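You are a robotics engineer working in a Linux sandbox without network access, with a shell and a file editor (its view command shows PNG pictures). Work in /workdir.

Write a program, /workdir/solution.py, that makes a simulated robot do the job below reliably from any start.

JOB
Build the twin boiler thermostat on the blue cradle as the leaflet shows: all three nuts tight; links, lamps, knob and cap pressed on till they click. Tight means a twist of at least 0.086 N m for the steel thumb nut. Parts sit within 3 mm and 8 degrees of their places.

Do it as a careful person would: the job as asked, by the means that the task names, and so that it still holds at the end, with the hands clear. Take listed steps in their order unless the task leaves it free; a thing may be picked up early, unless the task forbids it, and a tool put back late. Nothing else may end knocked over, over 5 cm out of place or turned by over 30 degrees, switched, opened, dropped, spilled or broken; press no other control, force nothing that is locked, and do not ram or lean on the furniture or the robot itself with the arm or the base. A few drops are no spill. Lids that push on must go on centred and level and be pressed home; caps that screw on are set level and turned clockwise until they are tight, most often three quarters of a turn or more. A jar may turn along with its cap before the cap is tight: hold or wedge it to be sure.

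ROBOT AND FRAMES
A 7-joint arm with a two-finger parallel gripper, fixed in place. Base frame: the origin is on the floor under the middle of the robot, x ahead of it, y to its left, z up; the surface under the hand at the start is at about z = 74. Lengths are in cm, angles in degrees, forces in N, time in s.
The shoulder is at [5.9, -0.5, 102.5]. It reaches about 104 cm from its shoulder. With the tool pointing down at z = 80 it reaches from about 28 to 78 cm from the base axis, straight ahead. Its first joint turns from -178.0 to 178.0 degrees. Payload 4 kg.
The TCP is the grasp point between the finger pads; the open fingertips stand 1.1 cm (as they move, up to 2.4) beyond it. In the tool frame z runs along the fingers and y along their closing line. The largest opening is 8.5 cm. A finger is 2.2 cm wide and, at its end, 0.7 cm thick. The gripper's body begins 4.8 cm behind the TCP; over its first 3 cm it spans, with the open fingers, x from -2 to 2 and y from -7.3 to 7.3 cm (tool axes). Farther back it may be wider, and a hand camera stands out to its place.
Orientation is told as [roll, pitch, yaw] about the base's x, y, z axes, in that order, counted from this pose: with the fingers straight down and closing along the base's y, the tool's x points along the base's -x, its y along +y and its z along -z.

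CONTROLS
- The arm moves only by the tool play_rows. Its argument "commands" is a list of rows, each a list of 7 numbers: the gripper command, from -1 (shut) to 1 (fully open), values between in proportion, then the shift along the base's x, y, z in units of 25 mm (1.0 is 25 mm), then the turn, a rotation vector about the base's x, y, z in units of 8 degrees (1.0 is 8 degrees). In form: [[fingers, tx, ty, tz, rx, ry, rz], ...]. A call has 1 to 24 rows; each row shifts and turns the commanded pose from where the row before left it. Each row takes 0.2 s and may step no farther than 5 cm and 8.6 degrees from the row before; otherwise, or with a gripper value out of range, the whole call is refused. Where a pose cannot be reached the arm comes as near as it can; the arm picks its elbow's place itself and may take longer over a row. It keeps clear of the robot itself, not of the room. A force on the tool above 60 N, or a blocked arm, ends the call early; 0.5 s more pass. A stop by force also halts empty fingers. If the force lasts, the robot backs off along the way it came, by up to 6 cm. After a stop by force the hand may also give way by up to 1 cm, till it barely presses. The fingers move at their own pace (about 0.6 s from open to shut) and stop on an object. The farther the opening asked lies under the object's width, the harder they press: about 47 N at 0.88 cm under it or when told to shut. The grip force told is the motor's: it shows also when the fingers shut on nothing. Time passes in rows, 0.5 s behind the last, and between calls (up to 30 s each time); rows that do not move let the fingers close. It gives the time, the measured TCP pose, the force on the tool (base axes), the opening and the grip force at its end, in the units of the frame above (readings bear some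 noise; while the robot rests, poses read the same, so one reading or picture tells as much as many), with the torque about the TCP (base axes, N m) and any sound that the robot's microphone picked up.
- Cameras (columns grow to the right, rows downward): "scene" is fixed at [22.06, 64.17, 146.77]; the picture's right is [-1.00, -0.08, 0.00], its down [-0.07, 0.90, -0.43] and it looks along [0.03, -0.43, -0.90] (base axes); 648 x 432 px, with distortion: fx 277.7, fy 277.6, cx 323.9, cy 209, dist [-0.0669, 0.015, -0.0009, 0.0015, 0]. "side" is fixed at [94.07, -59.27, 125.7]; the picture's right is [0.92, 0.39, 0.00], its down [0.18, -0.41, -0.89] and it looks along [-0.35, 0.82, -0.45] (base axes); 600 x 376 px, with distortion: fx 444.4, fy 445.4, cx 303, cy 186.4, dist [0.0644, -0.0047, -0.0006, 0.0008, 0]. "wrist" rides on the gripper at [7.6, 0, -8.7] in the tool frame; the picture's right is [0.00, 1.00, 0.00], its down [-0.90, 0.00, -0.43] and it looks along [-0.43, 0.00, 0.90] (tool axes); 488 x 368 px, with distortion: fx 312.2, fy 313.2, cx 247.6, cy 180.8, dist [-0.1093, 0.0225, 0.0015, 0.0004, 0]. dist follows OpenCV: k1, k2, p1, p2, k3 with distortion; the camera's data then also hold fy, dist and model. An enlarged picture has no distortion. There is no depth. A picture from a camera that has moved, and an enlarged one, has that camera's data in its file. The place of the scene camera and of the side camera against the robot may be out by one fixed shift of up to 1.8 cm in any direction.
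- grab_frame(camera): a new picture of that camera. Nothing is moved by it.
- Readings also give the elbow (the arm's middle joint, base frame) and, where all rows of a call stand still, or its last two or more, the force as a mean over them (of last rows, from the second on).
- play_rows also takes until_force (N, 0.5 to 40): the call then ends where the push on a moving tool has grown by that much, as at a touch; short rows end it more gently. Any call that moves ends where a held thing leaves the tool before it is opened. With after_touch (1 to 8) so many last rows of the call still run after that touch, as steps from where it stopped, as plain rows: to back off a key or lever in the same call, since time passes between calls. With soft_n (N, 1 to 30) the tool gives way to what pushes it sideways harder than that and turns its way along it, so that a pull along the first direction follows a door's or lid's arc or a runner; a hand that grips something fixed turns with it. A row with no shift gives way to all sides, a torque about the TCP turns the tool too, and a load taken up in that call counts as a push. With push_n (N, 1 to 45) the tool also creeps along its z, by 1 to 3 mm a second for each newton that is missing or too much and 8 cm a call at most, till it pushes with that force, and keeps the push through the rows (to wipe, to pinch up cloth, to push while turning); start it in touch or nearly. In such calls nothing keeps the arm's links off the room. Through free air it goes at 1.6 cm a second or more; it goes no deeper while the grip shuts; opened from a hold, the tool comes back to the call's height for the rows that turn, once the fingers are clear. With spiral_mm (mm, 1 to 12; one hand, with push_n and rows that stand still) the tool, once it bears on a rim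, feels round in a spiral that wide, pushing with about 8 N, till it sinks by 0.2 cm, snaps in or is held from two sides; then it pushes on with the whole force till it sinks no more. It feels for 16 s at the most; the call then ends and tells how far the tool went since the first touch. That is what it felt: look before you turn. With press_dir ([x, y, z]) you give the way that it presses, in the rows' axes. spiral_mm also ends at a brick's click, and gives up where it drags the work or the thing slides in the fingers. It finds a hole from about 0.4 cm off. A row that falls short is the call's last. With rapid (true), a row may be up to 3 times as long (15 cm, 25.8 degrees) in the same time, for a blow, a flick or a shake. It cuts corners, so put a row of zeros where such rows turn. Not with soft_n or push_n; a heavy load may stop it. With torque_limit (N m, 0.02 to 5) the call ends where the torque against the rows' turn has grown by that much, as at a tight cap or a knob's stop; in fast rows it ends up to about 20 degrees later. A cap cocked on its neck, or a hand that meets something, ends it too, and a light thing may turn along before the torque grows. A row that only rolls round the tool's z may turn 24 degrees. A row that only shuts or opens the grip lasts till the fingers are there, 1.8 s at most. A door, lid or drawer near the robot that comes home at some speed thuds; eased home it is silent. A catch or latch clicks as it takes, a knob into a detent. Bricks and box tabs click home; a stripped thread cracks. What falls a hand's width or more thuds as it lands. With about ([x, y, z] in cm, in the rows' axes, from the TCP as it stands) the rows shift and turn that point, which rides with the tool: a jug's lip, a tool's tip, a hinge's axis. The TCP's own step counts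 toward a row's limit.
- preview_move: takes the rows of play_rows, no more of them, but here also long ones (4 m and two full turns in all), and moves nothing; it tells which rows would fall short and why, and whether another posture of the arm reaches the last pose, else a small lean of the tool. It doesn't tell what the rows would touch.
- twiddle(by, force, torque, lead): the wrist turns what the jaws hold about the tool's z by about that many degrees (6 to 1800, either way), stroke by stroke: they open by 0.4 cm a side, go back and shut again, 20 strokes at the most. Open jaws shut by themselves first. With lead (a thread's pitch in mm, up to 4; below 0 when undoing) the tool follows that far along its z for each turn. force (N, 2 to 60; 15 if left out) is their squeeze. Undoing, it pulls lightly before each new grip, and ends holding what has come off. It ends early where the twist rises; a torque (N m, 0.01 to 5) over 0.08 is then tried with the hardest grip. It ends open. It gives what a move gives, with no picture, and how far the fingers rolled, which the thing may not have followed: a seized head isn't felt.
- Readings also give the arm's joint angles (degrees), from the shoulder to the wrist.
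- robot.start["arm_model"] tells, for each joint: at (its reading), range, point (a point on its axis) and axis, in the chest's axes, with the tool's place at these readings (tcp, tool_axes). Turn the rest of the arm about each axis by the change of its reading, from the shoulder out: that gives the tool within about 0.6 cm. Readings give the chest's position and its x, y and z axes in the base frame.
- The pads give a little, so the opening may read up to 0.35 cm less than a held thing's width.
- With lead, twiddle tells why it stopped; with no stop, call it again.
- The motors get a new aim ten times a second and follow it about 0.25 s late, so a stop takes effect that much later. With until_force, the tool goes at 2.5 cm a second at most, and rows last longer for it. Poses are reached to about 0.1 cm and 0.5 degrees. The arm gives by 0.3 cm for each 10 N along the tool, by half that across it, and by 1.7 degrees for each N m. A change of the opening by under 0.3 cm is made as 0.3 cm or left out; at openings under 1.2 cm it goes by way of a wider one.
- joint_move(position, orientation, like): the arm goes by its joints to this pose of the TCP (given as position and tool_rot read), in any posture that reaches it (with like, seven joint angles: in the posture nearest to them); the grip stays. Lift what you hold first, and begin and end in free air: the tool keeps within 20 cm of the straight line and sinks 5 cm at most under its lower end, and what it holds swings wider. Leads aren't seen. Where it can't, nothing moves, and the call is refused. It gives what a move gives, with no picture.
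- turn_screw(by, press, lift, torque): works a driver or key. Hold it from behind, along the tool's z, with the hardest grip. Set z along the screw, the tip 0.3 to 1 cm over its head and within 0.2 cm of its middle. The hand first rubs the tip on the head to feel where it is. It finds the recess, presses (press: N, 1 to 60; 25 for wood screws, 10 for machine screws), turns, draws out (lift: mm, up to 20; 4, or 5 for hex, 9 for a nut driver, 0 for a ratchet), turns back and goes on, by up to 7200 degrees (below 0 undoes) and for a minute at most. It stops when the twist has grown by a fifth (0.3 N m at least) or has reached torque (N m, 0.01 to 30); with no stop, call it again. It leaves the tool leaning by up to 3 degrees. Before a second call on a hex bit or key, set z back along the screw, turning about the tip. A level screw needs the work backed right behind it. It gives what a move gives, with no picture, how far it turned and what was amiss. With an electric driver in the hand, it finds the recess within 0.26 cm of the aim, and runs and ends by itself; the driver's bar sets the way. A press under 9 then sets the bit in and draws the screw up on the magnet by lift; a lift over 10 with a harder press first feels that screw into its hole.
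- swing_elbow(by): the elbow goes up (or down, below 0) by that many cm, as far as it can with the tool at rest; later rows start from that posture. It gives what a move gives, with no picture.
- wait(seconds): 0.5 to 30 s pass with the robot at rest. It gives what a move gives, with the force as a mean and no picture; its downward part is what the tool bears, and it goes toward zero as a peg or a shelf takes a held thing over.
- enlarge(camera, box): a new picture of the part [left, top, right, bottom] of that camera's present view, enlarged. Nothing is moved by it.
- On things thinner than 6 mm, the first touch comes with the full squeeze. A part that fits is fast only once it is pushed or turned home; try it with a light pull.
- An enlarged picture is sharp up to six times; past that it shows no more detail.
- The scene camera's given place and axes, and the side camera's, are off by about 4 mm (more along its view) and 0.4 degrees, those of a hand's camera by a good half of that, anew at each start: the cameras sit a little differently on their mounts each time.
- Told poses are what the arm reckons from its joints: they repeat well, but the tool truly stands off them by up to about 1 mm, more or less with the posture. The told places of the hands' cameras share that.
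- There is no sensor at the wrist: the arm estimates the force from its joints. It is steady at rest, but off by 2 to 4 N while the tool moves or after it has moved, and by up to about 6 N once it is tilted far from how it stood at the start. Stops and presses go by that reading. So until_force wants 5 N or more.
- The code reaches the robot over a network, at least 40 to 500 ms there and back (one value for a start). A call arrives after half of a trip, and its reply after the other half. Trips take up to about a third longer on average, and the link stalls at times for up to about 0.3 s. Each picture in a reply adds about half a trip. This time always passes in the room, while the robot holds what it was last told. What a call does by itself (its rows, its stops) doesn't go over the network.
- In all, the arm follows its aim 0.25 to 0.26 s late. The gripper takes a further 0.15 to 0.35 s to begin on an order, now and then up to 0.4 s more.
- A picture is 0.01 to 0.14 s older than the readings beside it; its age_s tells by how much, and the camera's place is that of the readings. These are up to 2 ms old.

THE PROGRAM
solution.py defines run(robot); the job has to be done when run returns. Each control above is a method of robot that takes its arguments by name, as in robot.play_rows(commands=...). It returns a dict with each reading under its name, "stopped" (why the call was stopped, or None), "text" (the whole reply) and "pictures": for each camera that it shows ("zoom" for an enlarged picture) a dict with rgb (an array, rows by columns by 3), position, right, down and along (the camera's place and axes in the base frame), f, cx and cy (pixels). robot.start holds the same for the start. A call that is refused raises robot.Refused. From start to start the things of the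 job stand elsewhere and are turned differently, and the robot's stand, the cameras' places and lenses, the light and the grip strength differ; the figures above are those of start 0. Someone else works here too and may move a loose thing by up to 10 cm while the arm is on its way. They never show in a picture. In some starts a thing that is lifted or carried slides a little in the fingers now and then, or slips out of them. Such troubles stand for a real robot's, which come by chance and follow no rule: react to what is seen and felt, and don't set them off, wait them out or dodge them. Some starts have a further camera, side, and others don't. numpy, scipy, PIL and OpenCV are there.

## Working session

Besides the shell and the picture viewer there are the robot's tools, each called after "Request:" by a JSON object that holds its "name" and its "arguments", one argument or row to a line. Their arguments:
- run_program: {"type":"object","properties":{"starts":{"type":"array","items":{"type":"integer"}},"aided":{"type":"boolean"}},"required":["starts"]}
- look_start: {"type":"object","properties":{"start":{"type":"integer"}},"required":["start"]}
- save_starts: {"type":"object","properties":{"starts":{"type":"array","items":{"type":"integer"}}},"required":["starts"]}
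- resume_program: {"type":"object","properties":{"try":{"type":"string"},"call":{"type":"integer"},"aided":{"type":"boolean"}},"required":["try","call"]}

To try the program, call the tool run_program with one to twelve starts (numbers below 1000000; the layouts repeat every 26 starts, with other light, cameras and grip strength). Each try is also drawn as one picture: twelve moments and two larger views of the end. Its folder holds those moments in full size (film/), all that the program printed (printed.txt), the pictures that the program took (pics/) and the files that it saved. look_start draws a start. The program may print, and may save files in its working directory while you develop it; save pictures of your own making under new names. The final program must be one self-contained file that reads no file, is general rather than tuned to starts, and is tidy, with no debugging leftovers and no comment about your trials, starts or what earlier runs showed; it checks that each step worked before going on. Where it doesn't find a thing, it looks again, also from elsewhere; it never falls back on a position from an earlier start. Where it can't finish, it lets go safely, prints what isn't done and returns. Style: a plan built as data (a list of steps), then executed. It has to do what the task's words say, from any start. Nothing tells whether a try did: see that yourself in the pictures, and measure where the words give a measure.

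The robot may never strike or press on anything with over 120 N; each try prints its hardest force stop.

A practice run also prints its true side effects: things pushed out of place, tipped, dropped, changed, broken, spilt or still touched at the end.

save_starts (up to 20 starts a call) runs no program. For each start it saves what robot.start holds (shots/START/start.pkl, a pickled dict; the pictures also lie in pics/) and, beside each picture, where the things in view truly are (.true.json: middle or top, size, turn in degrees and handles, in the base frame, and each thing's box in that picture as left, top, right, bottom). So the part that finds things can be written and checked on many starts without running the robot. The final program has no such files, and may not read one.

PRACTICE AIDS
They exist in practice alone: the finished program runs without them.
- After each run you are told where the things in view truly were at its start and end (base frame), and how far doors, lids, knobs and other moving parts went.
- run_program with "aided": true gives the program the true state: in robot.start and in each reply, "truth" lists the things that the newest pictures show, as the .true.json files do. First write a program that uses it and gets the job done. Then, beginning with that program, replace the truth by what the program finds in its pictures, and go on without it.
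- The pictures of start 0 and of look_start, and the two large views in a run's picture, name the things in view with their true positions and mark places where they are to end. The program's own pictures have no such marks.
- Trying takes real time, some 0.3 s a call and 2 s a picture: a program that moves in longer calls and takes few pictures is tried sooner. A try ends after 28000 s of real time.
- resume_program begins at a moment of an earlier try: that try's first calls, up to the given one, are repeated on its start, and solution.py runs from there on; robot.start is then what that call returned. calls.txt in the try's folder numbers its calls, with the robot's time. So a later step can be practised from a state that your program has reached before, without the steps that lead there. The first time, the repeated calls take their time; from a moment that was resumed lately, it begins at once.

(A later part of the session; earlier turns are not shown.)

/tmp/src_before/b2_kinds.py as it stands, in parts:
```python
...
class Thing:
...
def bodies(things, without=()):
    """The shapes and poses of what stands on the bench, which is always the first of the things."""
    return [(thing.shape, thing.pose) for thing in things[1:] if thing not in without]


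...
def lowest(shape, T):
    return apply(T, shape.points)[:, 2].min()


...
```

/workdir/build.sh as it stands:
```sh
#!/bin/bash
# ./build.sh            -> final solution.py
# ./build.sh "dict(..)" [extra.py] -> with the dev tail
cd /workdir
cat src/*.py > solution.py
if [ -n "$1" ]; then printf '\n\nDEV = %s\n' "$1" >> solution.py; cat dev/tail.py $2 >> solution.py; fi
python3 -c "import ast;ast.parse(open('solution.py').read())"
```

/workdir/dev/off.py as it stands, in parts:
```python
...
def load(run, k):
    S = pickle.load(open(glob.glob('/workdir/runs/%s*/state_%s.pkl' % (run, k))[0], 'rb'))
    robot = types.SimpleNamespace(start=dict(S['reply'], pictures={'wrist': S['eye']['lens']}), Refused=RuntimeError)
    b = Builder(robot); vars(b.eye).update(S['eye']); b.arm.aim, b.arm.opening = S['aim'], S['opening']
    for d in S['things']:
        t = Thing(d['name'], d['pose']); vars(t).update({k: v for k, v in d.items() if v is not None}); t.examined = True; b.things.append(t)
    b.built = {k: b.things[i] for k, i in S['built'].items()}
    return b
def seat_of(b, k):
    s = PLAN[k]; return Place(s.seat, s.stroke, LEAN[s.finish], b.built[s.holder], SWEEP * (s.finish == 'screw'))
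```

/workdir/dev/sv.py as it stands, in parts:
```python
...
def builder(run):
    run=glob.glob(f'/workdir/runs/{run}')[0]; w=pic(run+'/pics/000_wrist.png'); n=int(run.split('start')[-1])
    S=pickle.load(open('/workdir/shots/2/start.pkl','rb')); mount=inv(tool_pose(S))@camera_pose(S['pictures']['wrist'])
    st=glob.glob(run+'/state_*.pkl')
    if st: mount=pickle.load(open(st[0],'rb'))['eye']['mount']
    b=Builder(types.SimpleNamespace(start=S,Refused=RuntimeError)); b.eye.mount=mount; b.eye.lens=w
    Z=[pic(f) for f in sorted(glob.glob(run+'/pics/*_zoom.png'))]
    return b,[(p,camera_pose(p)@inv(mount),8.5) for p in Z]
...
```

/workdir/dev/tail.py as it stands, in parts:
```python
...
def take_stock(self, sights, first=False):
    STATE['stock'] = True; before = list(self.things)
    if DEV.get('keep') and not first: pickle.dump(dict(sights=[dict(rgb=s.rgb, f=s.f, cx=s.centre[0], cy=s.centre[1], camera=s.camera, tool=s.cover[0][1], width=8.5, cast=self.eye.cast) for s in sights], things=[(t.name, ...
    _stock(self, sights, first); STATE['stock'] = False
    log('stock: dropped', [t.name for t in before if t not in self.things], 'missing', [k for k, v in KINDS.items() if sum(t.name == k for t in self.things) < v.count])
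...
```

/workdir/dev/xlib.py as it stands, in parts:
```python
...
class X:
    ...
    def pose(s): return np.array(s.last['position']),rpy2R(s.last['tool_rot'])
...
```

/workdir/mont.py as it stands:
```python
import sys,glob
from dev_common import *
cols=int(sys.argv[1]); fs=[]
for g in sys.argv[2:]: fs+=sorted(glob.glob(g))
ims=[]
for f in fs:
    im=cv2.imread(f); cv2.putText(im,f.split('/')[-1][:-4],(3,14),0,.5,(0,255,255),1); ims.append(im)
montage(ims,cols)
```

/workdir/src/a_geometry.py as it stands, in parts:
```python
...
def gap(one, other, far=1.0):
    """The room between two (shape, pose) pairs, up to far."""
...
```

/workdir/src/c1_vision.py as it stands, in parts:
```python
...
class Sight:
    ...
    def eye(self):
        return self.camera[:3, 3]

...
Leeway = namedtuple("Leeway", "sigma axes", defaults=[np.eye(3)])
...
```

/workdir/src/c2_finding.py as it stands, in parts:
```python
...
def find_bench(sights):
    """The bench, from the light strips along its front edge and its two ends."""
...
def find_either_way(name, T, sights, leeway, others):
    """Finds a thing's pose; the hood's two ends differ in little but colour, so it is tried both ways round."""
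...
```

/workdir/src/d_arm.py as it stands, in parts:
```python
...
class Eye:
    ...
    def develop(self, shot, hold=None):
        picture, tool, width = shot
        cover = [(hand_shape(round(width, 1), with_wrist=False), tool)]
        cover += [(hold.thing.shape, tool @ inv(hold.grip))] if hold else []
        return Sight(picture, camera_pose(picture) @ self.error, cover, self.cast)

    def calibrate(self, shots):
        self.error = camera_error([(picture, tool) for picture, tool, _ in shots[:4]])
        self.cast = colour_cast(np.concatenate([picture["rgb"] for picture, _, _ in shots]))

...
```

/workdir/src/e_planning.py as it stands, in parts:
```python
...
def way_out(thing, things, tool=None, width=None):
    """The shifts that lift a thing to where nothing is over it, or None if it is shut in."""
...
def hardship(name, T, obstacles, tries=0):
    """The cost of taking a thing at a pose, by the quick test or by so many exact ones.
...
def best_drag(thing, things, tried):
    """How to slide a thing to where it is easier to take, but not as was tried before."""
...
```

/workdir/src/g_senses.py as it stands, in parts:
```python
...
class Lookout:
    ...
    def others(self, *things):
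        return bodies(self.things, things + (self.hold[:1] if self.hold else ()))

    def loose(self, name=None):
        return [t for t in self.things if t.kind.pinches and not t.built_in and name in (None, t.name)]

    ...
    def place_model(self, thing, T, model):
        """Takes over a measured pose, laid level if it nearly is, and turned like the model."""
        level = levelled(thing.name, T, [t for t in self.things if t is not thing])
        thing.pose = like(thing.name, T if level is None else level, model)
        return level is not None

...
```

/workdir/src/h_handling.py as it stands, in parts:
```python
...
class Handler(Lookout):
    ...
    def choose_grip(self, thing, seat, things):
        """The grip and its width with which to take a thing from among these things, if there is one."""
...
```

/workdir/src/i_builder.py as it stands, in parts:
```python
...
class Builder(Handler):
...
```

```bash
cd /workdir && cat dev/tail.py; cat res.sh
```

```text
# ===== DEV ONLY =====
import pickle, time, sys, traceback
np.set_printoptions(precision=2, suppress=True, linewidth=200)
LOG = open('log.txt', 'w', buffering=1); T0 = time.time(); STATE = dict(calls=0, pic=0, depth=0)
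def log(*a): print(' ' * STATE['depth'] + ' '.join(str(x) for x in a), file=LOG)
def rel(A, B): D = inv(A) @ B; return np.r_[D[:3, 3], turn_between(np.eye(4), D)]
class Spy:
    def __init__(s, r): s.r, s.start, s.Refused = r, r.start, r.Refused
    def __getattr__(s, k):
        def f(**a):
            r = getattr(s.r, k)(**a); STATE['calls'] += 1
            if k != 'enlarge':
                o = {x: y for x, y in a.items() if x != 'commands'}
                extra = [l for l in r['text'].split('\n') if l.split(':')[0] not in ('t', 'position', 'tool_rot', 'wrist_force', 'moment', 'width', 'grip_force', 'joint angles', 'elbow', 'chest position', 'chest axes', 'mean force') and not l.startswith('joints allow')]
                log('#%d' % STATE['calls'], k[:4], len(a.get('commands', ())), o or '', 't%.0f' % r['t'], r['position'], 'e', (STATE['b'].arm.aim[:3, 3] - r['position']), 'F', r['wrist_force'], 'w', r['width'], r['grip_force'], 'j3 %.0f' % r['joint angles'][2], ' '.join(extra).replace('the force on the tool changed by as much as was asked', 'TOUCH').replace("; the commanded pose now lies on the row's line, as far along as the tool got", '')[:500])
            return r
        return f
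def _wrap(cls, name):
    f = getattr(cls, name)
    def g(self, *a, **k):
        if name not in ('lower', 'inspect', 'gone_astray'): log('>', name, *[getattr(x, 'label', None) or x.name for x in a if hasattr(x, 'name') or hasattr(x, 'label')], '(%.0fs)' % (time.time() - T0)); STATE['depth'] += 1
        try: r = f(self, *a, **k)
        except Trouble as e: log('!', name, e); raise
        finally: STATE['depth'] -= 1
        if isinstance(r, (float, bool, np.floating, np.bool_)): log('=', name, round(float(r), 2))
        return r
    setattr(cls, name, g)
for _c in (Lookout, Handler, Builder):
    for _n in list(vars(_c)):
        if _n in ('survey', 'look_round', 'examine', 'make_room', 'drag', 'take', 'bring', 'lower', 'put', 'press', 'screw', 'do', 'inspect', 'withdraw', 'carry', 'gone_astray'): _wrap(_c, _n)
_fit, _find = fit_pose, find
def fit_pose(shape, T, sights, leeway, others=(), start=None):
    r = _fit(shape, T, sights, leeway, others, start)
    name = next((k for k, v in SHAPES.items() if v is shape), None)
    for s in sights if not STATE.get('quiet') and name and len(sights) <= 2 and STATE['b'].built and not STATE.get('stock') else ():
        STATE['pic'] += 1
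        im = (255 * (s.rgb[..., ::-1] / 255.) ** (1 / 1.4)).astype(np.uint8).copy()
        for u, v in outline(shape, r.pose, s, others).pixels.round().astype(int): im[v, u:u + 2] = (255, 255, 0)
        cv2.putText(im, '%d %s q%.2f s%.2f' % (STATE['pic'], name, r.quality, r.support), (3, 14), 0, .5, (0, 255, 255))
        cv2.imwrite('f%03d.jpg' % STATE['pic'], im)
        if DEV.get('keep'): pickle.dump(dict(name=name, T=T, pose=r.pose, rgb=s.rgb, f=s.f, cx=s.centre[0], cy=s.centre[1], camera=s.camera, tool=s.cover[0][1], width=STATE['b'].arm.width, cast=STATE['b'].eye.cast, leeway=tuple(leeway), others=[(next(k for k, v in SHAPES.items() if v is a), b) for a, b in others]), open('f%03d.pkl' % STATE['pic'], 'wb'))
        m = apply(T, shape.middle)
        log('f%03d' % STATE['pic'], name, 'q%.2f s%.2f v%.2f' % (r.quality, r.support, r.shown), np.r_[(apply(r.pose, shape.middle) - m) @ leeway.axes, turn_between(T, r.pose) @ leeway.axes])
    return r
def find(name, sights, things, *a, **k):
    STATE['quiet'] = True
    try: M = _find(name, sights, things, *a, **k)
    finally: STATE['quiet'] = False
    log('find', name, a[:1], [round(f.quality, 2) for f in M[:3]], *((apply(M[0].pose, SHAPES[name].middle), M[0].pose[2, :3]) if M else ()))
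    return M
def save(b, tag):
    pickle.dump(dict(calls=STATE['calls'], things=[dict(vars(t), kind=None, shape=None) for t in b.things], built={k: b.things.index(t) for k, t in b.built.items()}, aim=b.arm.aim, opening=b.arm.opening,
                     eye={k: v for k, v in vars(b.eye).items() if k != 'arm'}, reply={k: v for k, v in b.arm.reply.items() if k != 'pictures'}), open('state_%s.pkl' % tag, 'wb'))
    log('STATE', tag, 'call', STATE['calls'])
_stock = Lookout.take_stock
def take_stock(self, sights, first=False):
    STATE['stock'] = True; before = list(self.things)
    if DEV.get('keep') and not first: pickle.dump(dict(sights=[dict(rgb=s.rgb, f=s.f, cx=s.centre[0], cy=s.centre[1], camera=s.camera, tool=s.cover[0][1], width=8.5, cast=self.eye.cast) for s in sights], things=[(t.name, t.pose, t.built_in) for t in self.things]), open('stock%03d.pkl' % STATE['calls'], 'wb'))
    _stock(self, sights, first); STATE['stock'] = False
    log('stock: dropped', [t.name for t in before if t not in self.things], 'missing', [k for k, v in KINDS.items() if sum(t.name == k for t in self.things) < v.count])
Lookout.take_stock = take_stock
_do, _init, _run = Builder.do, Builder.__init__, run
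class Stop(BaseException): pass
def do(self, step, *a):
    k = STATE['k'] = PLAN.index(step)
    if k < DEV.get('first', 0) or k not in DEV.get('only', range(99)): return
    if STATE.get('saved') != k and not self.hold and self.built: save(self, k); STATE['saved'] = k
    if k >= DEV.get('stop', 99): raise Stop()
    return _do(self, step, *a)
_bring, _follow = Handler.bring, Arm.follow
def bring(self, seat):
    k = STATE['k']; dice = STATE.setdefault('dice', np.random.default_rng(int(abs(self.eye.lens['rgb'].sum())) + DEV.get('seed', 0)))
    if k in DEV.get('drop', ()) and STATE.setdefault('dropped', []).count(k) < DEV.get('times', 1):
        STATE['dropped'].append(k); STATE['slip'] = dice.random() < DEV.get('chance', 1)
    return _bring(self, seat)
def follow(self, poses, stride=3.5, **o):
    if STATE.get('slip') and len(poses) > 2 and STATE['b'].hold:
        STATE['slip'] = False; i = min(int(STATE['dice'].integers(-len(poses) // 4, len(poses))), len(poses) - 1); i = max(i, 0)
        _follow(self, poses[:i + 1]); w = self.opening; log('DROP', i, len(poses), self.tool[:3, 3]); print('DROP', PLAN[STATE['k']].label)
        self.grip(w + 2.4); self.grip(w); poses = poses[i:]
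    return _follow(self, poses, stride, **o)
Handler.bring, Arm.follow = bring, follow
_complete = Builder.complete
def complete(self, step):
    if _complete(self, step): return True
    if 'drop' not in DEV or any(s.holder == step.label for s in PLAN): return False
    print('SKIP', step.label); log('SKIP', step.label)
    if not self.loose(step.part): KINDS[step.part] = KINDS[step.part]._replace(count=KINDS[step.part].count - 1)
    return True
Builder.complete = complete
def init(self, robot):
    STATE['b'] = self
    if 'state' in DEV:
        S = pickle.load(open(DEV['state'], 'rb')); robot.start = dict(S['reply'], pictures={'wrist': S['eye']['lens']}); STATE['calls'] = S['calls']
    _init(self, robot)
    if 'state' in DEV:
        vars(self.eye).update(S['eye']); self.arm.aim, self.arm.opening = S['aim'], S['opening']
        for d in S['things']:
            t = Thing(d['name'], d['pose']); vars(t).update({k: v for k, v in d.items() if v is not None}); self.things.append(t)
        self.built = {k: self.things[i] for k, i in S['built'].items()}
Builder.do, Builder.__init__ = do, init
def run(robot):
    try: _run(Spy(robot))
    except Stop: pass
    except Exception: log(traceback.format_exc()); print(traceback.format_exc()[-400:])
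    if 'extra' in globals(): extra(STATE['b'])
    print('real %.0f s, calls %d' % (time.time() - T0, STATE['calls']))
#!/bin/bash
# res.sh RUN K STOP [extra.py] : build for resuming RUN before step K; prints the call to resume from
R=$(ls -d /workdir/runs/$1* | head -1)
/workdir/build.sh "dict(stop=$3,keep=1,state='$R/state_$2.pkl',first=$2)" $4
echo $(basename $R) $(grep "^STATE $2 " $R/log.txt)
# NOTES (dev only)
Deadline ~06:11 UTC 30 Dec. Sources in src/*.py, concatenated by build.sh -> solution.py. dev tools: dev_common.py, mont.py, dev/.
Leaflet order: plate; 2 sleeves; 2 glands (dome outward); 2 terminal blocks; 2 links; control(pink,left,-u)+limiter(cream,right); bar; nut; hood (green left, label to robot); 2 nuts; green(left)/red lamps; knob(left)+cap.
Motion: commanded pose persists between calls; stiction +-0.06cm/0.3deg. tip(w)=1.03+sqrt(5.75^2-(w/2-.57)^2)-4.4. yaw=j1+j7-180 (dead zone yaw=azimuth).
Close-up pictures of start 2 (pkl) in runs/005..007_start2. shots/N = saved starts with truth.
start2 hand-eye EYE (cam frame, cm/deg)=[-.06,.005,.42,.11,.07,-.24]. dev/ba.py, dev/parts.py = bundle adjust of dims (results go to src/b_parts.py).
enlarge reply has NO arm readings. run_program output costs ~1.4k tokens per start: ALWAYS try one start before a batch.
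```

```bash
cd /workdir && ls runs/041_start54/pics/*zoom.png | tail -34 | tr '\n' ' '; python3 mont.py 3 $(ls runs/041_start54/pics/*zoom.png | tail -27 | head -9); cat dev/off.py; cat dev/cover.py; cat dev/case.py
```

```text
runs/041_start54/pics/030_zoom.png runs/041_start54/pics/031_zoom.png runs/041_start54/pics/032_zoom.png runs/041_start54/pics/036_zoom.png runs/041_start54/pics/044_zoom.png runs/041_start54/pics/049_zoom.png runs/041_start54/pics/050_zoom.png runs/041_start54/pics/051_zoom.png runs/041_start54/pics/054_zoom.png runs/041_start54/pics/056_zoom.png runs/041_start54/pics/059_zoom.png runs/041_start54/pics/061_zoom.png runs/041_start54/pics/064_zoom.png runs/041_start54/pics/066_zoom.png runs/041_start54/pics/069_zoom.png runs/041_start54/pics/071_zoom.png runs/041_start54/pics/074_zoom.png runs/041_start54/pics/076_zoom.png runs/041_start54/pics/079_zoom.png runs/041_start54/pics/081_zoom.png runs/041_start54/pics/084_zoom.png runs/041_start54/pics/086_zoom.png runs/041_start54/pics/089_zoom.png runs/041_start54/pics/091_zoom.png runs/041_start54/pics/094_zoom.png runs/041_start54/pics/096_zoom.png runs/041_start54/pics/099_zoom.png runs/041_start54/pics/101_zoom.png runs/041_start54/pics/104_zoom.png runs/041_start54/pics/106_zoom.png runs/041_start54/pics/109_zoom.png runs/041_start54/pics/111_zoom.png runs/041_start54/pics/114_zoom.png runs/041_start54/pics/116_zoom.png """Offline: load a state into a Builder without robot."""
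import sys, pickle, glob, types, numpy as np
np.set_printoptions(precision=2, suppress=True, linewidth=200)
src = ''.join(open(f).read() for f in sorted(glob.glob('/workdir/src/*.py')))
exec(compile(src, 'src', 'exec'))
def load(run, k):
    S = pickle.load(open(glob.glob('/workdir/runs/%s*/state_%s.pkl' % (run, k))[0], 'rb'))
    robot = types.SimpleNamespace(start=dict(S['reply'], pictures={'wrist': S['eye']['lens']}), Refused=RuntimeError)
    b = Builder(robot); vars(b.eye).update(S['eye']); b.arm.aim, b.arm.opening = S['aim'], S['opening']
    for d in S['things']:
        t = Thing(d['name'], d['pose']); vars(t).update({k: v for k, v in d.items() if v is not None}); t.examined = True; b.things.append(t)
    b.built = {k: b.things[i] for k, i in S['built'].items()}
    return b
def seat_of(b, k):
    s = PLAN[k]; return Place(s.seat, s.stroke, LEAN[s.finish], b.built[s.holder], SWEEP * (s.finish == 'screw'))
"""Offline: things dropped at awkward places; how many can be taken, or slid till they can."""
from dev.off import *
import time
run, k, seed, n = sys.argv[1], int(sys.argv[2]), int(sys.argv[3]), int(sys.argv[4])
b = load(run, k); dice = np.random.default_rng(seed); fixed = [t for t in b.things if t.name in ('cradle', 'tray', 'rack')]
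names = sys.argv[5:] or ['nut', 'gland', 'sleeve', 'terminal', 'link', 'cap', 'green lamp', 'bar']
tally = {}
for i in range(n):
    name = names[i % len(names)]; thing = Thing(name, np.eye(4)); others = bodies(b.things)
    while True:
        host = fixed[dice.choice(3, p=[.6 if t.name == 'cradle' else .2 for t in fixed])]
        p = apply(host.pose, dice.uniform(host.shape.low - 3, host.shape.high + 3) * [1, 1, 0])
        T = turn(Z, dice.uniform(0, 360)) @ rests(name)[dice.integers(len(rests(name)))].pose
        T = moved(T, p - apply(T, thing.shape.middle) * [1, 1, 0])
        for t in fixed:
            if (np.abs(apply(inv(t.pose), p))[:2] < t.shape.high[:2]).all(): T = moved(T, {'cradle': .8, 'tray': .4, 'rack': .4}[t.name] * Z)
        g = min(gap((thing.shape, moved(T, .5 * Z)), o, 2) for o in others); g0 = min(gap((thing.shape, moved(T, .05 * Z)), o, 2) for o in others)
        if g0 > 0 and (g < .45 or dice.random() < .3): break
    thing.pose = T; things = b.things + [thing]; t0 = time.time(); story = []; tried = []
    for _ in range(4):
        if b.choose_grip(thing, None, things)[0] is not None: story.append('take'); break
        d = best_drag(thing, things, tried)
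        if d is None: story.append('STUCK'); break
        tried.append(d); story.append(('top' if d.pressing else 'push') + '%d@%.0f' % (len(d.way) - 1, angle(d.tool[:3, 2], -Z))); thing.dragged_from.append(thing.pose); thing.pose = d.way[-1] @ thing.pose
    tally[story[0][:3] + '/' + story[-1][:3]] = tally.get(story[0][:3] + '/' + story[-1][:3], 0) + 1
    if story != ['take']: print(i, name, host.name, apply(inv(host.pose), apply(T, thing.shape.middle)).round(1), story, '%.0fs' % (time.time() - t0), flush=True)
print(tally)
"""case.py RUN K fNNN.. : the plan for step K's part lying as in those fits."""
exec(open('/workdir/dev/flip_t.py').read().split("if __name__")[0])
run, k = sys.argv[1], int(sys.argv[2])
for f in sys.argv[3:]:
    b = load(run, k); D = pickle.load(open(glob.glob('/workdir/runs/%s*/%s.pkl' % (run, f))[0], 'rb'))
    th = b.loose(D['name'])[0]; b.place_model(th, D['pose'], D['pose']); t = time.time()
    r = play(b, k, th); print(f, th.middle, r, '%.0fs' % (time.time() - t), flush=True)
    if r == ['NOGRIP']:
        d = best_drag(th, b.things, []); print('   drag', d and (d.pressing, d.way[-1][:3, 3], apply(d.way[-1], th.middle)))
```

View /workdir/v.png

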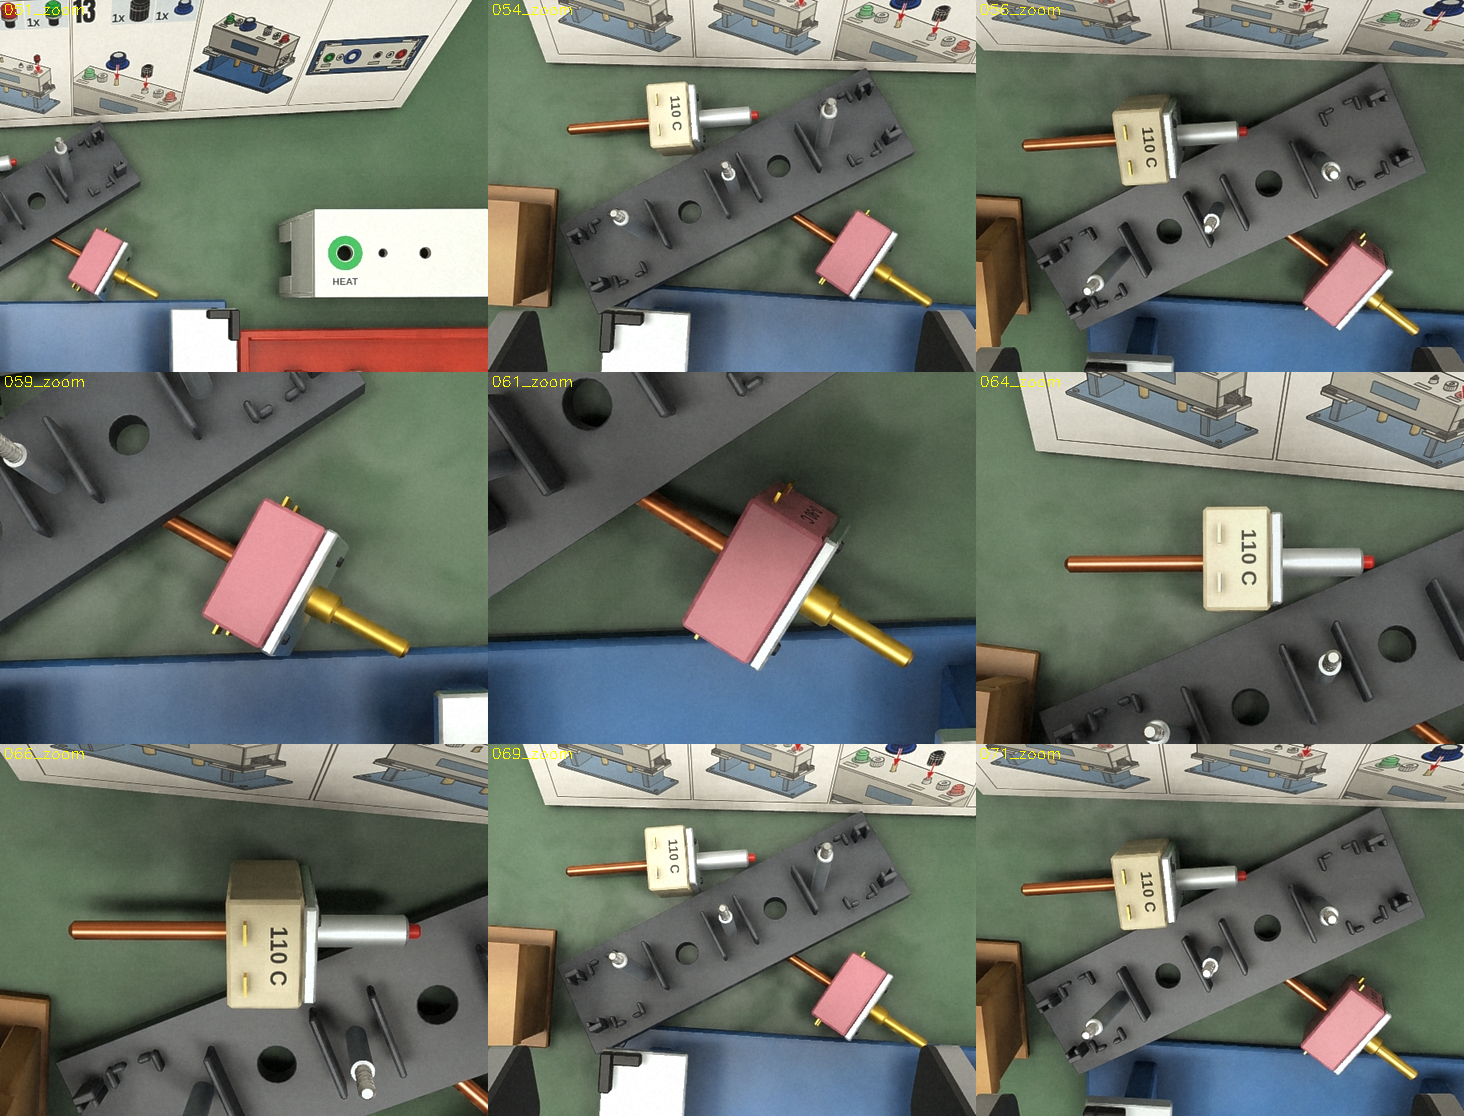

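```bash
cd /workdir && cat src/g_senses.py
```

```text
# ---------------------------------------------------------------------------------------------
# Keeping track of the bench
# ---------------------------------------------------------------------------------------------
SURVEY = [(8, 55, -10), (42, 55, -10), (76, 55, -10), (80, 72, 5), (55, 72, 5), (28, 72, 5), (2, 72, 5)]
TILES = [(0, 0, 1, 1), (0, 0.03, 0.575, 0.6), (0.425, 0.03, 1, 0.6)]
Hold = namedtuple("Hold", "thing grip width")


def main_body(group):
    """Of things that are built together, the one that shows best."""
    return next((t for name in ("hood", "plate") for t in group if t.name == name), group[0])


class Lookout:
    """Knows where the things are, moves the hand clear of them, and looks for those that are lost."""

    def __init__(self, robot):
        self.arm = Arm(robot)
        self.eye = Eye(self.arm)
        self.things, self.hold, self.lost, self.mirages, self.drags = [], None, None, [], []
        self.overview = self.eye.viewpoint(BENCH_SIDE, 60, TABLE + 44, 0)

    def others(self, *things):
        return bodies(self.things, things + (self.hold[:1] if self.hold else ()))

    def loose(self, name=None):
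        return [t for t in self.things if t.kind.pinches and not t.built_in and name in (None, t.name)]

    def lose(self, thing, near):
        self.things.remove(thing)
        self.hold, self.lost = None, near

    def check_hold(self):
        if self.hold and self.arm.width < self.hold.width - 0.42:
            thing = self.hold.thing
            self.lose(thing, self.arm.tool[:3, 3])
            raise Trouble(f"the {thing.name} slipped out of the fingers")

    def movers(self, opening):
        """The shapes that go with the tool, and their poses on it."""
        if self.hold:
            return [(hand_shape(round(self.arm.width, 1)), np.eye(4)), (self.hold.thing.shape, inv(self.hold.grip))]
        return [(hand_shape(round(opening, 1)), np.eye(4))]

    def room_at(self, T):
        return clearance(self.movers(self.arm.opening), self.others(), T)

    def travel(self, goal):
        arm = self.arm
        if distance(arm.aim, goal) < 0.3 and norm(turn_between(arm.aim, goal)) < 1:
            return
        if self.room_at(goal) < 0:
            raise Trouble("there is no room for the hand")
        stopped = arm.follow(route(arm.aim, goal, self.movers(max(arm.opening, arm.width)), self.others()))
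        self.check_hold()
        if stopped or distance(arm.tool, goal) > 1 or norm(turn_between(arm.tool, goal)) > 3:
            arm.follow([raised(arm.aim, TABLE + 28)])
            arm.unwind(self.overview)
            self.check_hold()
            raise Trouble(f"the arm did not arrive ({stopped or 'out of reach'})")

    def straighten(self):
        """Unwinds the arm if it needs it, where it is or else over the middle of the bench."""
        for T in (raised(self.arm.aim, TABLE + 28), self.overview):
            if self.arm.wound_up:
                self.travel(T)
                self.arm.unwind(self.arm.tool)
                self.check_hold()

    def look_down(self, point, height, slant=0):
        """Takes the camera that far above a point, to see it at that slant, as nearly as reach and room allow."""
        (x, y, _), screens, views = point - SHOULDER, self.others(*self.loose()), []
        for far, lean in itertools.product(height + np.array([0, 4, 8, 14, 22]), range(-30, 40, 5)):
            radius = np.hypot(x, y) - 2 - far * np.tan(np.radians(lean))
            tool = self.eye.viewpoint(heading([x, y]), radius, point[2] + far, lean)
            hidden = any(shape.hides(T, point[None] + Z / 2, (tool @ self.eye.mount)[:3, 3])[0] for shape, T in screens)
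            views.append((((abs(lean) - slant) / 15) ** 2 + min(2 * strain(tool), 9) + far / 5 + 3 * hidden, tool))
        views = (raised(tool, 0) for _, tool in sorted(views, key=lambda view: view[0]))
        self.travel(next((T for T in views if room(hand_shape(OPEN), T, self.others(), 2) > 1.5), self.overview))
        self.arm.grip(OPEN)

    def survey(self, aside=0):
        """Looks over the whole bench, from viewpoints that far aside of the usual ones, and takes stock."""
        shots = []
        for bearing, radius, lean in SURVEY:
            self.travel(self.eye.viewpoint(bearing + aside, radius, TABLE + 44, lean))
            self.arm.grip(OPEN)
            shots += [self.eye.shoot(box) for box in TILES]
        first = not self.things
        if first:
            self.eye.calibrate(shots[::len(TILES)])
        sights = [self.eye.develop(shot) for shot in shots]
        self.things = self.things or [find_bench(sights[::len(TILES)])]
        self.take_stock(sights, first)

    def look_round(self):
        """Takes stock near where something was lost."""
        self.look_down(np.r_[self.lost[:2], TABLE], 38)
        self.lost = None
        self.take_stock([self.eye.develop(self.eye.shoot(box)) for box in TILES])

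    def take_stock(self, sights, first=False):
        """Drops the things that aren't where they were, and adds the missing ones that show."""
        for thing in self.loose():
            views = best_views(thing.shape, thing.pose, sights)
            fit = fit_pose(thing.shape, thing.pose, views, Leeway([0.15] * 3 + [0.5] * 3), self.others(thing))
            if fit.shown > 0.6 and fit.quality < FOUND + 0.1:
                self.things.remove(thing)
        for sight in sights:
            strike_off(sight, self.things)
        for fallen, (name, kind) in itertools.product([False] * first + [True], KINDS.items()):
            for _ in range(kind.count - sum(t.name == name for t in self.things)):
                fits, mirages = find(name, sights, self.things, fallen), [m for m in self.mirages if m.name == name]
                matches = [Thing(name, fit.pose) for fit in fits if fit.quality > FOUND]
                matches = [t for t in matches if not any(norm(m.middle - t.middle) < 2 for m in mirages)]
                if not matches:
                    break
                thing = matches[0]
                self.place_model(thing, thing.pose, next((t.pose for t in self.things if t.name == "tray"), thing.pose))
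                thing.examined, thing.tumbled = not fallen and thing.pose[2, 2] > 0.9, fallen
                self.things.append(thing)
                for sight in sights:
                    strike_off(sight, [thing])

    def place_model(self, thing, T, model):
        """Takes over a measured pose, laid level if it nearly is, and turned like the model."""
        level = levelled(thing.name, T, [t for t in self.things if t is not thing])
        thing.pose = like(thing.name, T if level is None else level, model)
        return level is not None

    def relocate(self, thing):
        """Measures a loose thing anew from where the hand is, and tells if it is there."""
        sight, others = self.eye.look_at(thing.shape, thing.pose, margin=1.5), self.others(thing)
        lean = 1.0 if levelled(thing.name, thing.pose, self.things) is not None else 4.0
        fit = find_either_way(thing.name, thing.pose, [sight], Leeway([0.35, 0.35, 0.2, lean, lean, 5]), others)
        if fit.support < (0.4 if fit.quality > 0.45 else 0.7):
            return False
        if self.place_model(thing, fit.pose, thing.pose):
            flat = fit_pose(thing.shape, thing.pose, [sight], Leeway([0.3, 0.3, 0.03, 0.02, 0.02, 3]), others)
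            thing.pose = like(thing.name, flat.pose, thing.pose)
        return True

    def examine(self, thing):
        """Looks at a loose thing from above and at a slant, to tell which way it lies."""
        self.look_down(thing.middle, 24 + 0.5 * thing.shape.radius)
        sights, rest = [self.eye.look_at(thing.shape, thing.pose, margin=3)], [t for t in self.things if t is not thing]
        strike_off(sights[0], rest)
        matches = find(thing.name, sights, rest, True, thing.middle)
        if not matches or matches[0].quality < FOUND:
            self.mirages.append(thing)
            self.lose(thing, thing.middle)
            raise Trouble(f"the {thing.name} is not where it was")
        matches = [fit for fit in matches if fit.quality > 0.8 * matches[0].quality]
        guesses = np.array([like(thing.name, fit.pose, thing.pose) for fit in matches])
        guesses = guesses[spaced(guesses[:, :3].reshape(len(guesses), -1), 0.4, 6)]
        self.look_down(apply(guesses[0], thing.shape.middle), 20 + 0.5 * thing.shape.radius, slant=25)
        sights.append(self.eye.look_at(thing.shape, guesses[0], margin=2))
        strike_off(sights[1], rest)
        leeway = Leeway([0.3, 0.3, 0.6, 6, 6, 6 if thing.kind.fold or guesses[0][2, 2] < 0.9 else 0.01])
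        fits = [find_either_way(thing.name, T, sights, leeway, self.others(thing)) for T in [*guesses, thing.pose]]

        def credit(fit):
            """Counts for the edges that a pose explains and for what the fingers have felt, but against sinking in."""
            edges = sum(outline(thing.shape, fit.pose, sight, count=2000).weight.sum() for sight in sights)
            habit = 1 + (0.04 if thing.refusals else 0.01) * fit.pose[:3, 2] @ thing.pose[:3, 2]
            sunk = 1 + 0.3 * max(TABLE - 0.3 - lowest(thing.shape, fit.pose), 0)
            return fit.quality * standing_out(Thing(thing.name, fit.pose), sights) * edges ** 0.2 * habit / sunk

        self.place_model(thing, max(fits, key=credit).pose, thing.pose)
        thing.examined = thing.tumbled = True

    def confirm(self, thing):
        """Tells if a thing that was seen from afar is still believed in after a close look."""
        try:
            self.examine(thing)
        except Trouble as trouble:
            print(trouble)
        return thing in self.things

    def measure_hold(self):
        """Measures how the thing lies in the fingers: as it was taken, slid along them, or swung round."""
        thing, grip, width = self.hold
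        tool, others = self.arm.tool, self.others()
        T, axes = tool @ inv(grip), tool[:3, :3]
        sideways = 0.03 + 0.4 * max(abs(tool[2, 0]), abs((thing.pose @ grip)[2, 0]))
        sight, slide = self.eye.look_at(thing.shape, T, margin=1.5), Leeway([sideways, 0.05, 0.5, 1, 8, 2], axes)
        fit = fit_pose(thing.shape, T, [sight], Leeway([0.05, 0.05, 0.07, 0.5, 1, 1], axes), others)
        for swings in ([0], range(-60, 61, 20)):
            for swung in (spun(T, a * axes[:, 1], apply(tool, (fingertip(width) - 0.5) * Z)) for a in swings):
                slid = find_pose(thing.shape, swung, [sight], slide, others)
                fit = slid if slid.support > fit.support + 0.08 else fit
            if fit.support > 0.5:
                break
        self.hold = Hold(thing, inv(fit.pose) @ tool, width)

    def measure_holder(self, holder, lookouts, least, riders=()):
        """Measures what a thing is to go on, from postures like that at the seat; tells if it showed that well."""
        group = [t for t in self.things if t.built_in] if holder.built_in else [holder]
        main = main_body(group)
        stages = [(main, [*group, *riders], [0.2, 0.2, 0.02, 0.05, 0.05, 0.5]),
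                  (holder, [holder], [0.05, 0.05, 0.02, 0.2, 0.2, 1])]
        stages, views = stages[:1 + (holder is not main)], []
        for tool in lookouts:
            self.travel(tool)
            views.append([self.eye.look_at(body.shape, body.pose, self.hold) for body, _, _ in stages])
        for (body, moving, leeway), sights in zip(stages, zip(*views)):
            measure = find_pose if body is main else fit_pose
            fit = measure(body.shape, body.pose, sights, Leeway(leeway), self.others(body))
            if fit.support < least or fit.shown < 0.07:
                return body is not main
            change = fit.pose @ inv(body.pose)
            for thing in moving:
                thing.pose = change @ thing.pose
        return True

    def inspect(self, thing, rise=0.0, proud=0.3):
        """Checks that a thing, which may stand up to the rise above its place, is there and no higher than proud."""
        leeway = Leeway([0.08, 0.08, 0.04 + rise / 2, 1, 1, 2])
        for look in range(3):
            if look == 2:
                self.look_down(thing.middle, 18 + thing.shape.radius, slant=25)
            if look:
                self.measure_holder(main_body([t for t in self.things if t.built_in]), [self.arm.aim], 0.54, [thing])
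            sight = self.eye.look_at(thing.shape, thing.pose)
            fit = find_either_way(thing.name, moved(thing.pose, rise / 2 * Z), [sight], leeway, self.others(thing))
            off = apply(fit.pose, thing.shape.middle) - thing.middle
            square = angle(fit.pose[:3, 2], Z) < 6 and fit.pose[:3, 0] @ thing.pose[:3, 0] > 0
            if fit.support > 0.45 and norm(off[:2]) < 0.28 and off[2] < proud and square:
                return
        thing.examined = self.relocate(thing)
        if not thing.examined:
            self.lose(thing, thing.middle)
        raise Trouble(f"the {thing.name} does not sit in its place")
```

```bash
cd /workdir && cat dev/sv.py; cat runs/041_start54/pics/054_zoom.json | head -c 900; echo; sed -n 1,200p src/b2_kinds.py
```

```text
"""Offline: the first survey of a run, from its pics folder."""
from dev.lib import *
import types
def pic(f):
    d=json.load(open(f[:-4]+'.json')); d['rgb']=cv2.imread(f)[...,::-1].copy(); return d
MOUNT=None
def builder(run):
    run=glob.glob(f'/workdir/runs/{run}')[0]; w=pic(run+'/pics/000_wrist.png'); n=int(run.split('start')[-1])
    S=pickle.load(open('/workdir/shots/2/start.pkl','rb')); mount=inv(tool_pose(S))@camera_pose(S['pictures']['wrist'])
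    st=glob.glob(run+'/state_*.pkl')
    if st: mount=pickle.load(open(st[0],'rb'))['eye']['mount']
    b=Builder(types.SimpleNamespace(start=S,Refused=RuntimeError)); b.eye.mount=mount; b.eye.lens=w
    Z=[pic(f) for f in sorted(glob.glob(run+'/pics/*_zoom.png'))]
    return b,[(p,camera_pose(p)@inv(mount),8.5) for p in Z]
def first(run):
    b,shots=builder(run); shots=shots[:21]; b.eye.calibrate(shots[::3]); return b,[b.eye.develop(s) for s in shots]
{"position": [44.15, 43.82, 107.32], "right": [0.7512, -0.66, -0.0029], "down": [-0.66, -0.7512, 0.0011], "along": [-0.0029, 0.0011, -1.0], "f": 556.0, "cx": 243.3, "cy": 221.8, "age_s": 0.04}


# A pinch closes along an axis of the thing, at that width, on a face or a line. The face is the
# ranges of x, y and z that the pads may touch. Without an axis it closes from any side.
Pinch = namedtuple("Pinch", "axis width face")


def pinch(axis, width, xs=0.0, ys=0.0, zs=0.0):
    return Pinch(axis, width, np.array([r if np.ndim(r) else (-r, r) for r in (xs, ys, zs)], float))


def thermostat_pinches(stem):
    return [pinch(Y, 4.25, xs=1.5, zs=(0.2, 2.6)), pinch(X, 3.4, ys=1.9, zs=(0.2, 2.1)), stem]


# The fold is how often a thing looks the same in a turn about its z; a round thing has 0.
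# Decks are the heights on it at which other things may lie. A dial is round, but keeps its turn.
# Turned over, a thing looks plainly different, or "nearly" or "wholly" alike but does not fit so,
# or is "the same".
Kind = namedtuple("Kind", "count fold pinches decks dial turned_over", defaults=[(), (), False, None])
KINDS = {
    "bench": Kind(1, 1, decks=[0.0]), "cradle": Kind(1, 2, decks=[0.8, 6.2]), "tray": Kind(1, 2, decks=[0.4]),
    "rack": Kind(1, 1, decks=[6.18]), "leaflet": Kind(1, 1),
    "hood": Kind(1, 1, [pinch(Y, 5.8, xs=10, zs=(0, 5.6)), pinch(Z, 5.6, 10, 2.9, (2.8, 2.8))], [5.6]),
    "plate": Kind(1, 2, [pinch(Y, 5.78, xs=10, zs=(0, 0.97))], [0.97]),
    "control": Kind(1, 2, thermostat_pinches(pinch(None, 0.6, zs=(3.5, 5.9))), [2.6]),
    "limiter": Kind(1, 2, thermostat_pinches(pinch(None, 1.0, zs=(2.6, 5.4))), [2.6]),
    "bar": Kind(1, 2, [pinch(Y, 2.0, xs=4.4, zs=(0, 0.79)), pinch(Z, 0.79, 4.4, 1.0, (0.4, 0.4))], [0.79],
                turned_over="the same"),
    "sleeve": Kind(2, 6, [pinch(Y, 1.72, xs=0.5, zs=(5.2, 6.05)), pinch(None, 1.18, zs=(0.2, 5.2))]),
    "knob": Kind(1, 0, [pinch(None, 2.38, zs=(0.25, 1.77)), pinch(None, 3.6, zs=(0, 0.25))], dial=True),
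    "link": Kind(2, 2, [pinch(Y, 2.6, xs=0.55, zs=(0, 1.47)), pinch(X, 1.11, ys=1.3, zs=(0, 1.47))], [1.53],
                 turned_over="nearly"),
    "terminal": Kind(2, 2, [pinch(Y, 3.61, xs=0.6, zs=(0.1, 1.7)), pinch(X, 1.42, ys=1.7, zs=(0.1, 1.7))], [1.8]),
    "gland": Kind(2, 1, [pinch(Y, 2.98, xs=0.15, zs=(0, 2.0)), pinch(X, 2.7, (0.7, 0.7), 0.4, (0.6, 1.4)),
                         pinch(Z, 2.0, (-0.1, 0.95), 0.55, (1.0, 1.0))], [2.0], turned_over="the same"),
    "green lamp": Kind(1, 0, [pinch(None, 1.49, zs=(0.1, 1.19))]),
    "red lamp": Kind(1, 0, [pinch(None, 1.49, zs=(0.1, 1.19))]),
    "cap": Kind(1, 0, [pinch(None, 1.77, zs=(0, 1.62))], turned_over="nearly"),
    "nut": Kind(3, 0, [pinch(None, 1.58, zs=(0.04, 0.94))], turned_over="wholly"),
}
RACK_HOLES = {"green lamp": [(-12, 6.18)], "red lamp": [(-8, 6.18)], "sleeve": [(-3.6, 0.98), (0.8, 0.98)],
              "control": [(5.8, 6.18), (11.6, 6.18)], "limiter": [(5.8, 6.18), (11.6, 6.18)]}


class Thing:
    def __init__(self, name, at):
        self.name, self.kind, self.shape, self.pose = name, KINDS[name], SHAPES[name], at
        self.built_in = self.examined = self.tumbled = False
        self.refusals = self.turnings = 0
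        self.shunned, self.put_down, self.dragged_from = [], [], []

    @property
    def middle(self):
        return apply(self.pose, self.shape.middle)

    @property
    def decks(self):
        """The heights at which something may lie on this thing; a small, loose one bears nothing."""
        return [self.pose[2, 3] + z for z in self.kind.decks if self.built_in or self.shape.radius > 8]


def bodies(things, without=()):
    """The shapes and poses of what stands on the bench, which is always the first of the things."""
    return [(thing.shape, thing.pose) for thing in things[1:] if thing not in without]


def inland(points, things):
    """How far points lie inside the edges of the bench."""
    bench = things[0]
    points = apply(inv(bench.pose), points)
    return np.minimum(points - bench.shape.low, bench.shape.high - points)[..., :2].min(-1)


@functools.lru_cache(maxsize=None)
def mass_centre(name):
    solids = SHAPES[name].solids
    return np.average([s.points.mean(0) for s in solids], 0, [ConvexHull(s.points).volume for s in solids])


Rest = namedtuple("Rest", "pose steadiness")


def same_side_up(name, A, B):
    fold = KINDS[name].fold or 72
    return max(apply(turn(Z, 360 * k / fold), A[2, :3]) @ B[2, :3] for k in range(fold)) > 0.985


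@functools.lru_cache(maxsize=None)
def rests(name):
    """The ways a thing lies on a level top, each with the angle by which it must lean to fall."""
    kind, hull, centre = KINDS[name], ConvexHull(SHAPES[name].points), mass_centre(name)
    found = []
    for plane in sorted(hull.equations, key=lambda plane: plane[2]):
        up = -plane[:3]
        T = shift(z=-plane[3]) @ spun(np.eye(4), swing(up, Z), np.zeros(3))
        if any(same_side_up(name, T, rest.pose) for rest in found):
            continue
        points, (x, y, z) = apply(T, hull.points), apply(T, centre)
        foot = points[points[:, 2] < 0.03, :2].astype(np.float32)
        steadiness = np.degrees(np.arctan2(cv2.pointPolygonTest(cv2.convexHull(foot), (x, y), True), z))
        if steadiness > 5 and (up[2] > -0.1 or kind.turned_over != "the same"):
            found.append(Rest(T if kind.fold else like(name, T, T), steadiness))
    return found if kind.pinches else found[:1]


@functools.lru_cache(maxsize=None)
def twins(name):
    """The turns about its z that make no difference to a thing."""
    count = 1 if KINDS[name].dial else KINDS[name].fold or 24
    return np.array([turn(Z, 360 * k / count) for k in range(count)])


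def overturn(name):
    """The turn, in a thing's own frame, that swaps its top and its underside."""
    return shift(z=SHAPES[name].high[2]) @ turn(X, 180)


def like(name, T, model):
    """Of the poses that look like T, the one that is turned most like the model.

    A round thing that lies on its side has its y level.
    """
    if {"the same": T[2, 2] < -0.2, "wholly": T[:3, 2] @ model[:3, 2] < 0}.get(KINDS[name].turned_over):
        T = T @ overturn(name)
    fold, x = KINDS[name].fold, T[:3, :3].T @ model[:3, :2]
    spin = heading([x[0, 0] + x[1, 1], x[1, 0] - x[0, 1]] if fold or abs(T[2, 2]) > 0.7 else T[2, :2])
    return T @ turn(Z, spin - wrap(spin, 360 / fold) if fold else spin)


def lowest(shape, T):
    return apply(T, shape.points)[:, 2].min()


def levelled(name, T, things):
    """T laid exactly as the thing rests, if it nearly lies so on the bench or on another thing."""
    shape = SHAPES[name]
    middle = apply(T, shape.middle)
    ups = [apply(turn(Z, a), up) for up in [Z] + [rest.pose[2, :3] for rest in rests(name)]
           for a in np.arange(0, 360, 360 / (KINDS[name].fold or 360))]
    up = T[:3, :3] @ max(ups, key=lambda up: up @ T[2, :3])
    flat = spun(T, swing(up, Z), middle)
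    for dock in (t.pose @ shift(x, 0, z) for t in things if t.name == "rack" for x, z in RACK_HOLES.get(name, ())):
        if distance(dock, T) < 1 and T[2, 2] > 0.997:
            return moved(flat, (dock[2, 3] - flat[2, 3]) * Z)
    levels = [TABLE] + [z for t in things[1:] for z in t.decks
                        if (np.abs(apply(inv(t.pose), middle)) < t.shape.high)[:2].all()]
    drops = [z - level for level in levels for z in (lowest(shape, flat), flat[2, 3])[:1 + (flat[2, 2] > 0.999)]]
    drop = min(drops, key=abs)
    return moved(flat, -drop * Z) if abs(drop) < 0.5 and angle(up, Z) < 2 + 3 / shape.radius else None
```

```bash
cd /workdir && cat > dev/c54.py <<'E'
from dev.sv import *
import time
b, shots = builder('041_start54'); b.eye.calibrate(shots[:21:3]); S = [b.eye.develop(s) for s in shots]
b.things = [find_bench(S[:21:3])]; b.take_stock(S[:21], True)
files = sorted(glob.glob('/workdir/runs/041_start54/pics/*_zoom.png')); ix = {int(f[-12:-9]): i for i, f in enumerate(files)}
b.things.remove(b.loose('plate')[0])
b.take_stock([S[ix[k]] for k in (49, 50, 51)])
for name, ks in (('plate', (54, 56)), ('control', (59, 61)), ('limiter', (64, 66)), ('plate', (69, 71))):
    th = b.loose(name)[0]
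    fit = find_either_way(name, th.pose, [S[ix[k]] for k in ks], Leeway([.3, .3, .6, 6, 6, 6]), b.others(th))
    b.place_model(th, fit.pose, th.pose); print(name, fit.quality, th.middle, th.pose[2, :3], lowest(th.shape, th.pose))
pickle.dump([(t.name, t.pose) for t in b.things], open('dev/c54.pkl', 'wb'))
E
python3 -m dev.c54
cat > dev/c54b.py <<'E'
from dev.off import *
import time
S = pickle.load(open('/workdir/shots/2/start.pkl','rb')); b = Builder(types.SimpleNamespace(start=S, Refused=RuntimeError))
b.things = [Thing(*p) for p in pickle.load(open('/workdir/dev/c54.pkl', 'rb'))]
get = lambda n: next(t for t in b.things if t.name == n)
get('cradle').built_in = True; b.built['cradle'] = get('cradle'); seat = seat_of(b, 0)
P, C, L = get('plate'), get('control'), get('limiter')
if __name__ == '__main__':
  for t in (P, C, L): print(t.name, [(o.name, round(gap((t.shape, t.pose), (o.shape, o.pose), 6), 2)) for o in b.things[1:] if o is not t and gap((t.shape, t.pose), (o.shape, o.pose), 6) < 6])
  for t, gones in ((P, ([], [C], [L], [C, L])), (L, ([], [P])), (C, ([], [P]))):
    for gone in gones:
        things = [x for x in b.things if x not in gone]
        print(t.name, [g.name for g in gone], way_out(t, things), round(hardship(t.name, t.pose, bodies(things, [t])), 1), b.choose_grip(t, seat if t is P else None, things)[1])
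  for t in (P, C, L):
    d = best_drag(t, b.things, []); print(t.name, d and (d.pressing, d.way[-1][:3, 3]))
E
python3 -m dev.c54b
```

```text
plate 0.8992936007735194 [45.64 45.78 78.27] [-0.   -0.19  0.98] 74.07128785698532
control 0.687526674371338 [48.03 38.4  75.83] [-0.22  0.94  0.25] 73.39463281263875
limiter 0.7781946311905551 [44.96 50.74 76.11] [-0.   -1.    0.02] 74.0
plate 0.9068380816124628 [45.63 45.79 78.23] [-0.   -0.19  0.98] 74.01787991082
plate [('cradle', 0.11), ('rack', 0.39), ('leaflet', 0.06), ('control', -0.07), ('limiter', 0.13)]
control [('cradle', 0.14), ('plate', -0.07), ('limiter', 4.29)]
limiter [('rack', 3.11), ('leaflet', 1.51), ('plate', 0.13), ('control', 4.29)]
plate [] None 30.5 None
plate ['control'] None 4.3 None
plate ['limiter'] None 1.1 None
plate ['control', 'limiter'] None 1.1 None
limiter [] [array([0. , 0. , 0.5]), array([0. , 0. , 0.5]), array([0. , 0. , 1.5])] 0.8 3.4
limiter ['plate'] [array([0. , 0. , 0.5]), array([0. , 0. , 0.5]), array([0. , 0. , 1.5])] 0.7 3.4
control [] None 0.9 None
control ['plate'] [array([0. , 0. , 0.5]), array([0. , 0. , 0.5]), array([0. , 0. , 1.5])] 0.9 3.4
plate None
control (False, array([2., 0., 0.]))
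limiter (True, array([-0.35,  1.97,  0.  ]))
```

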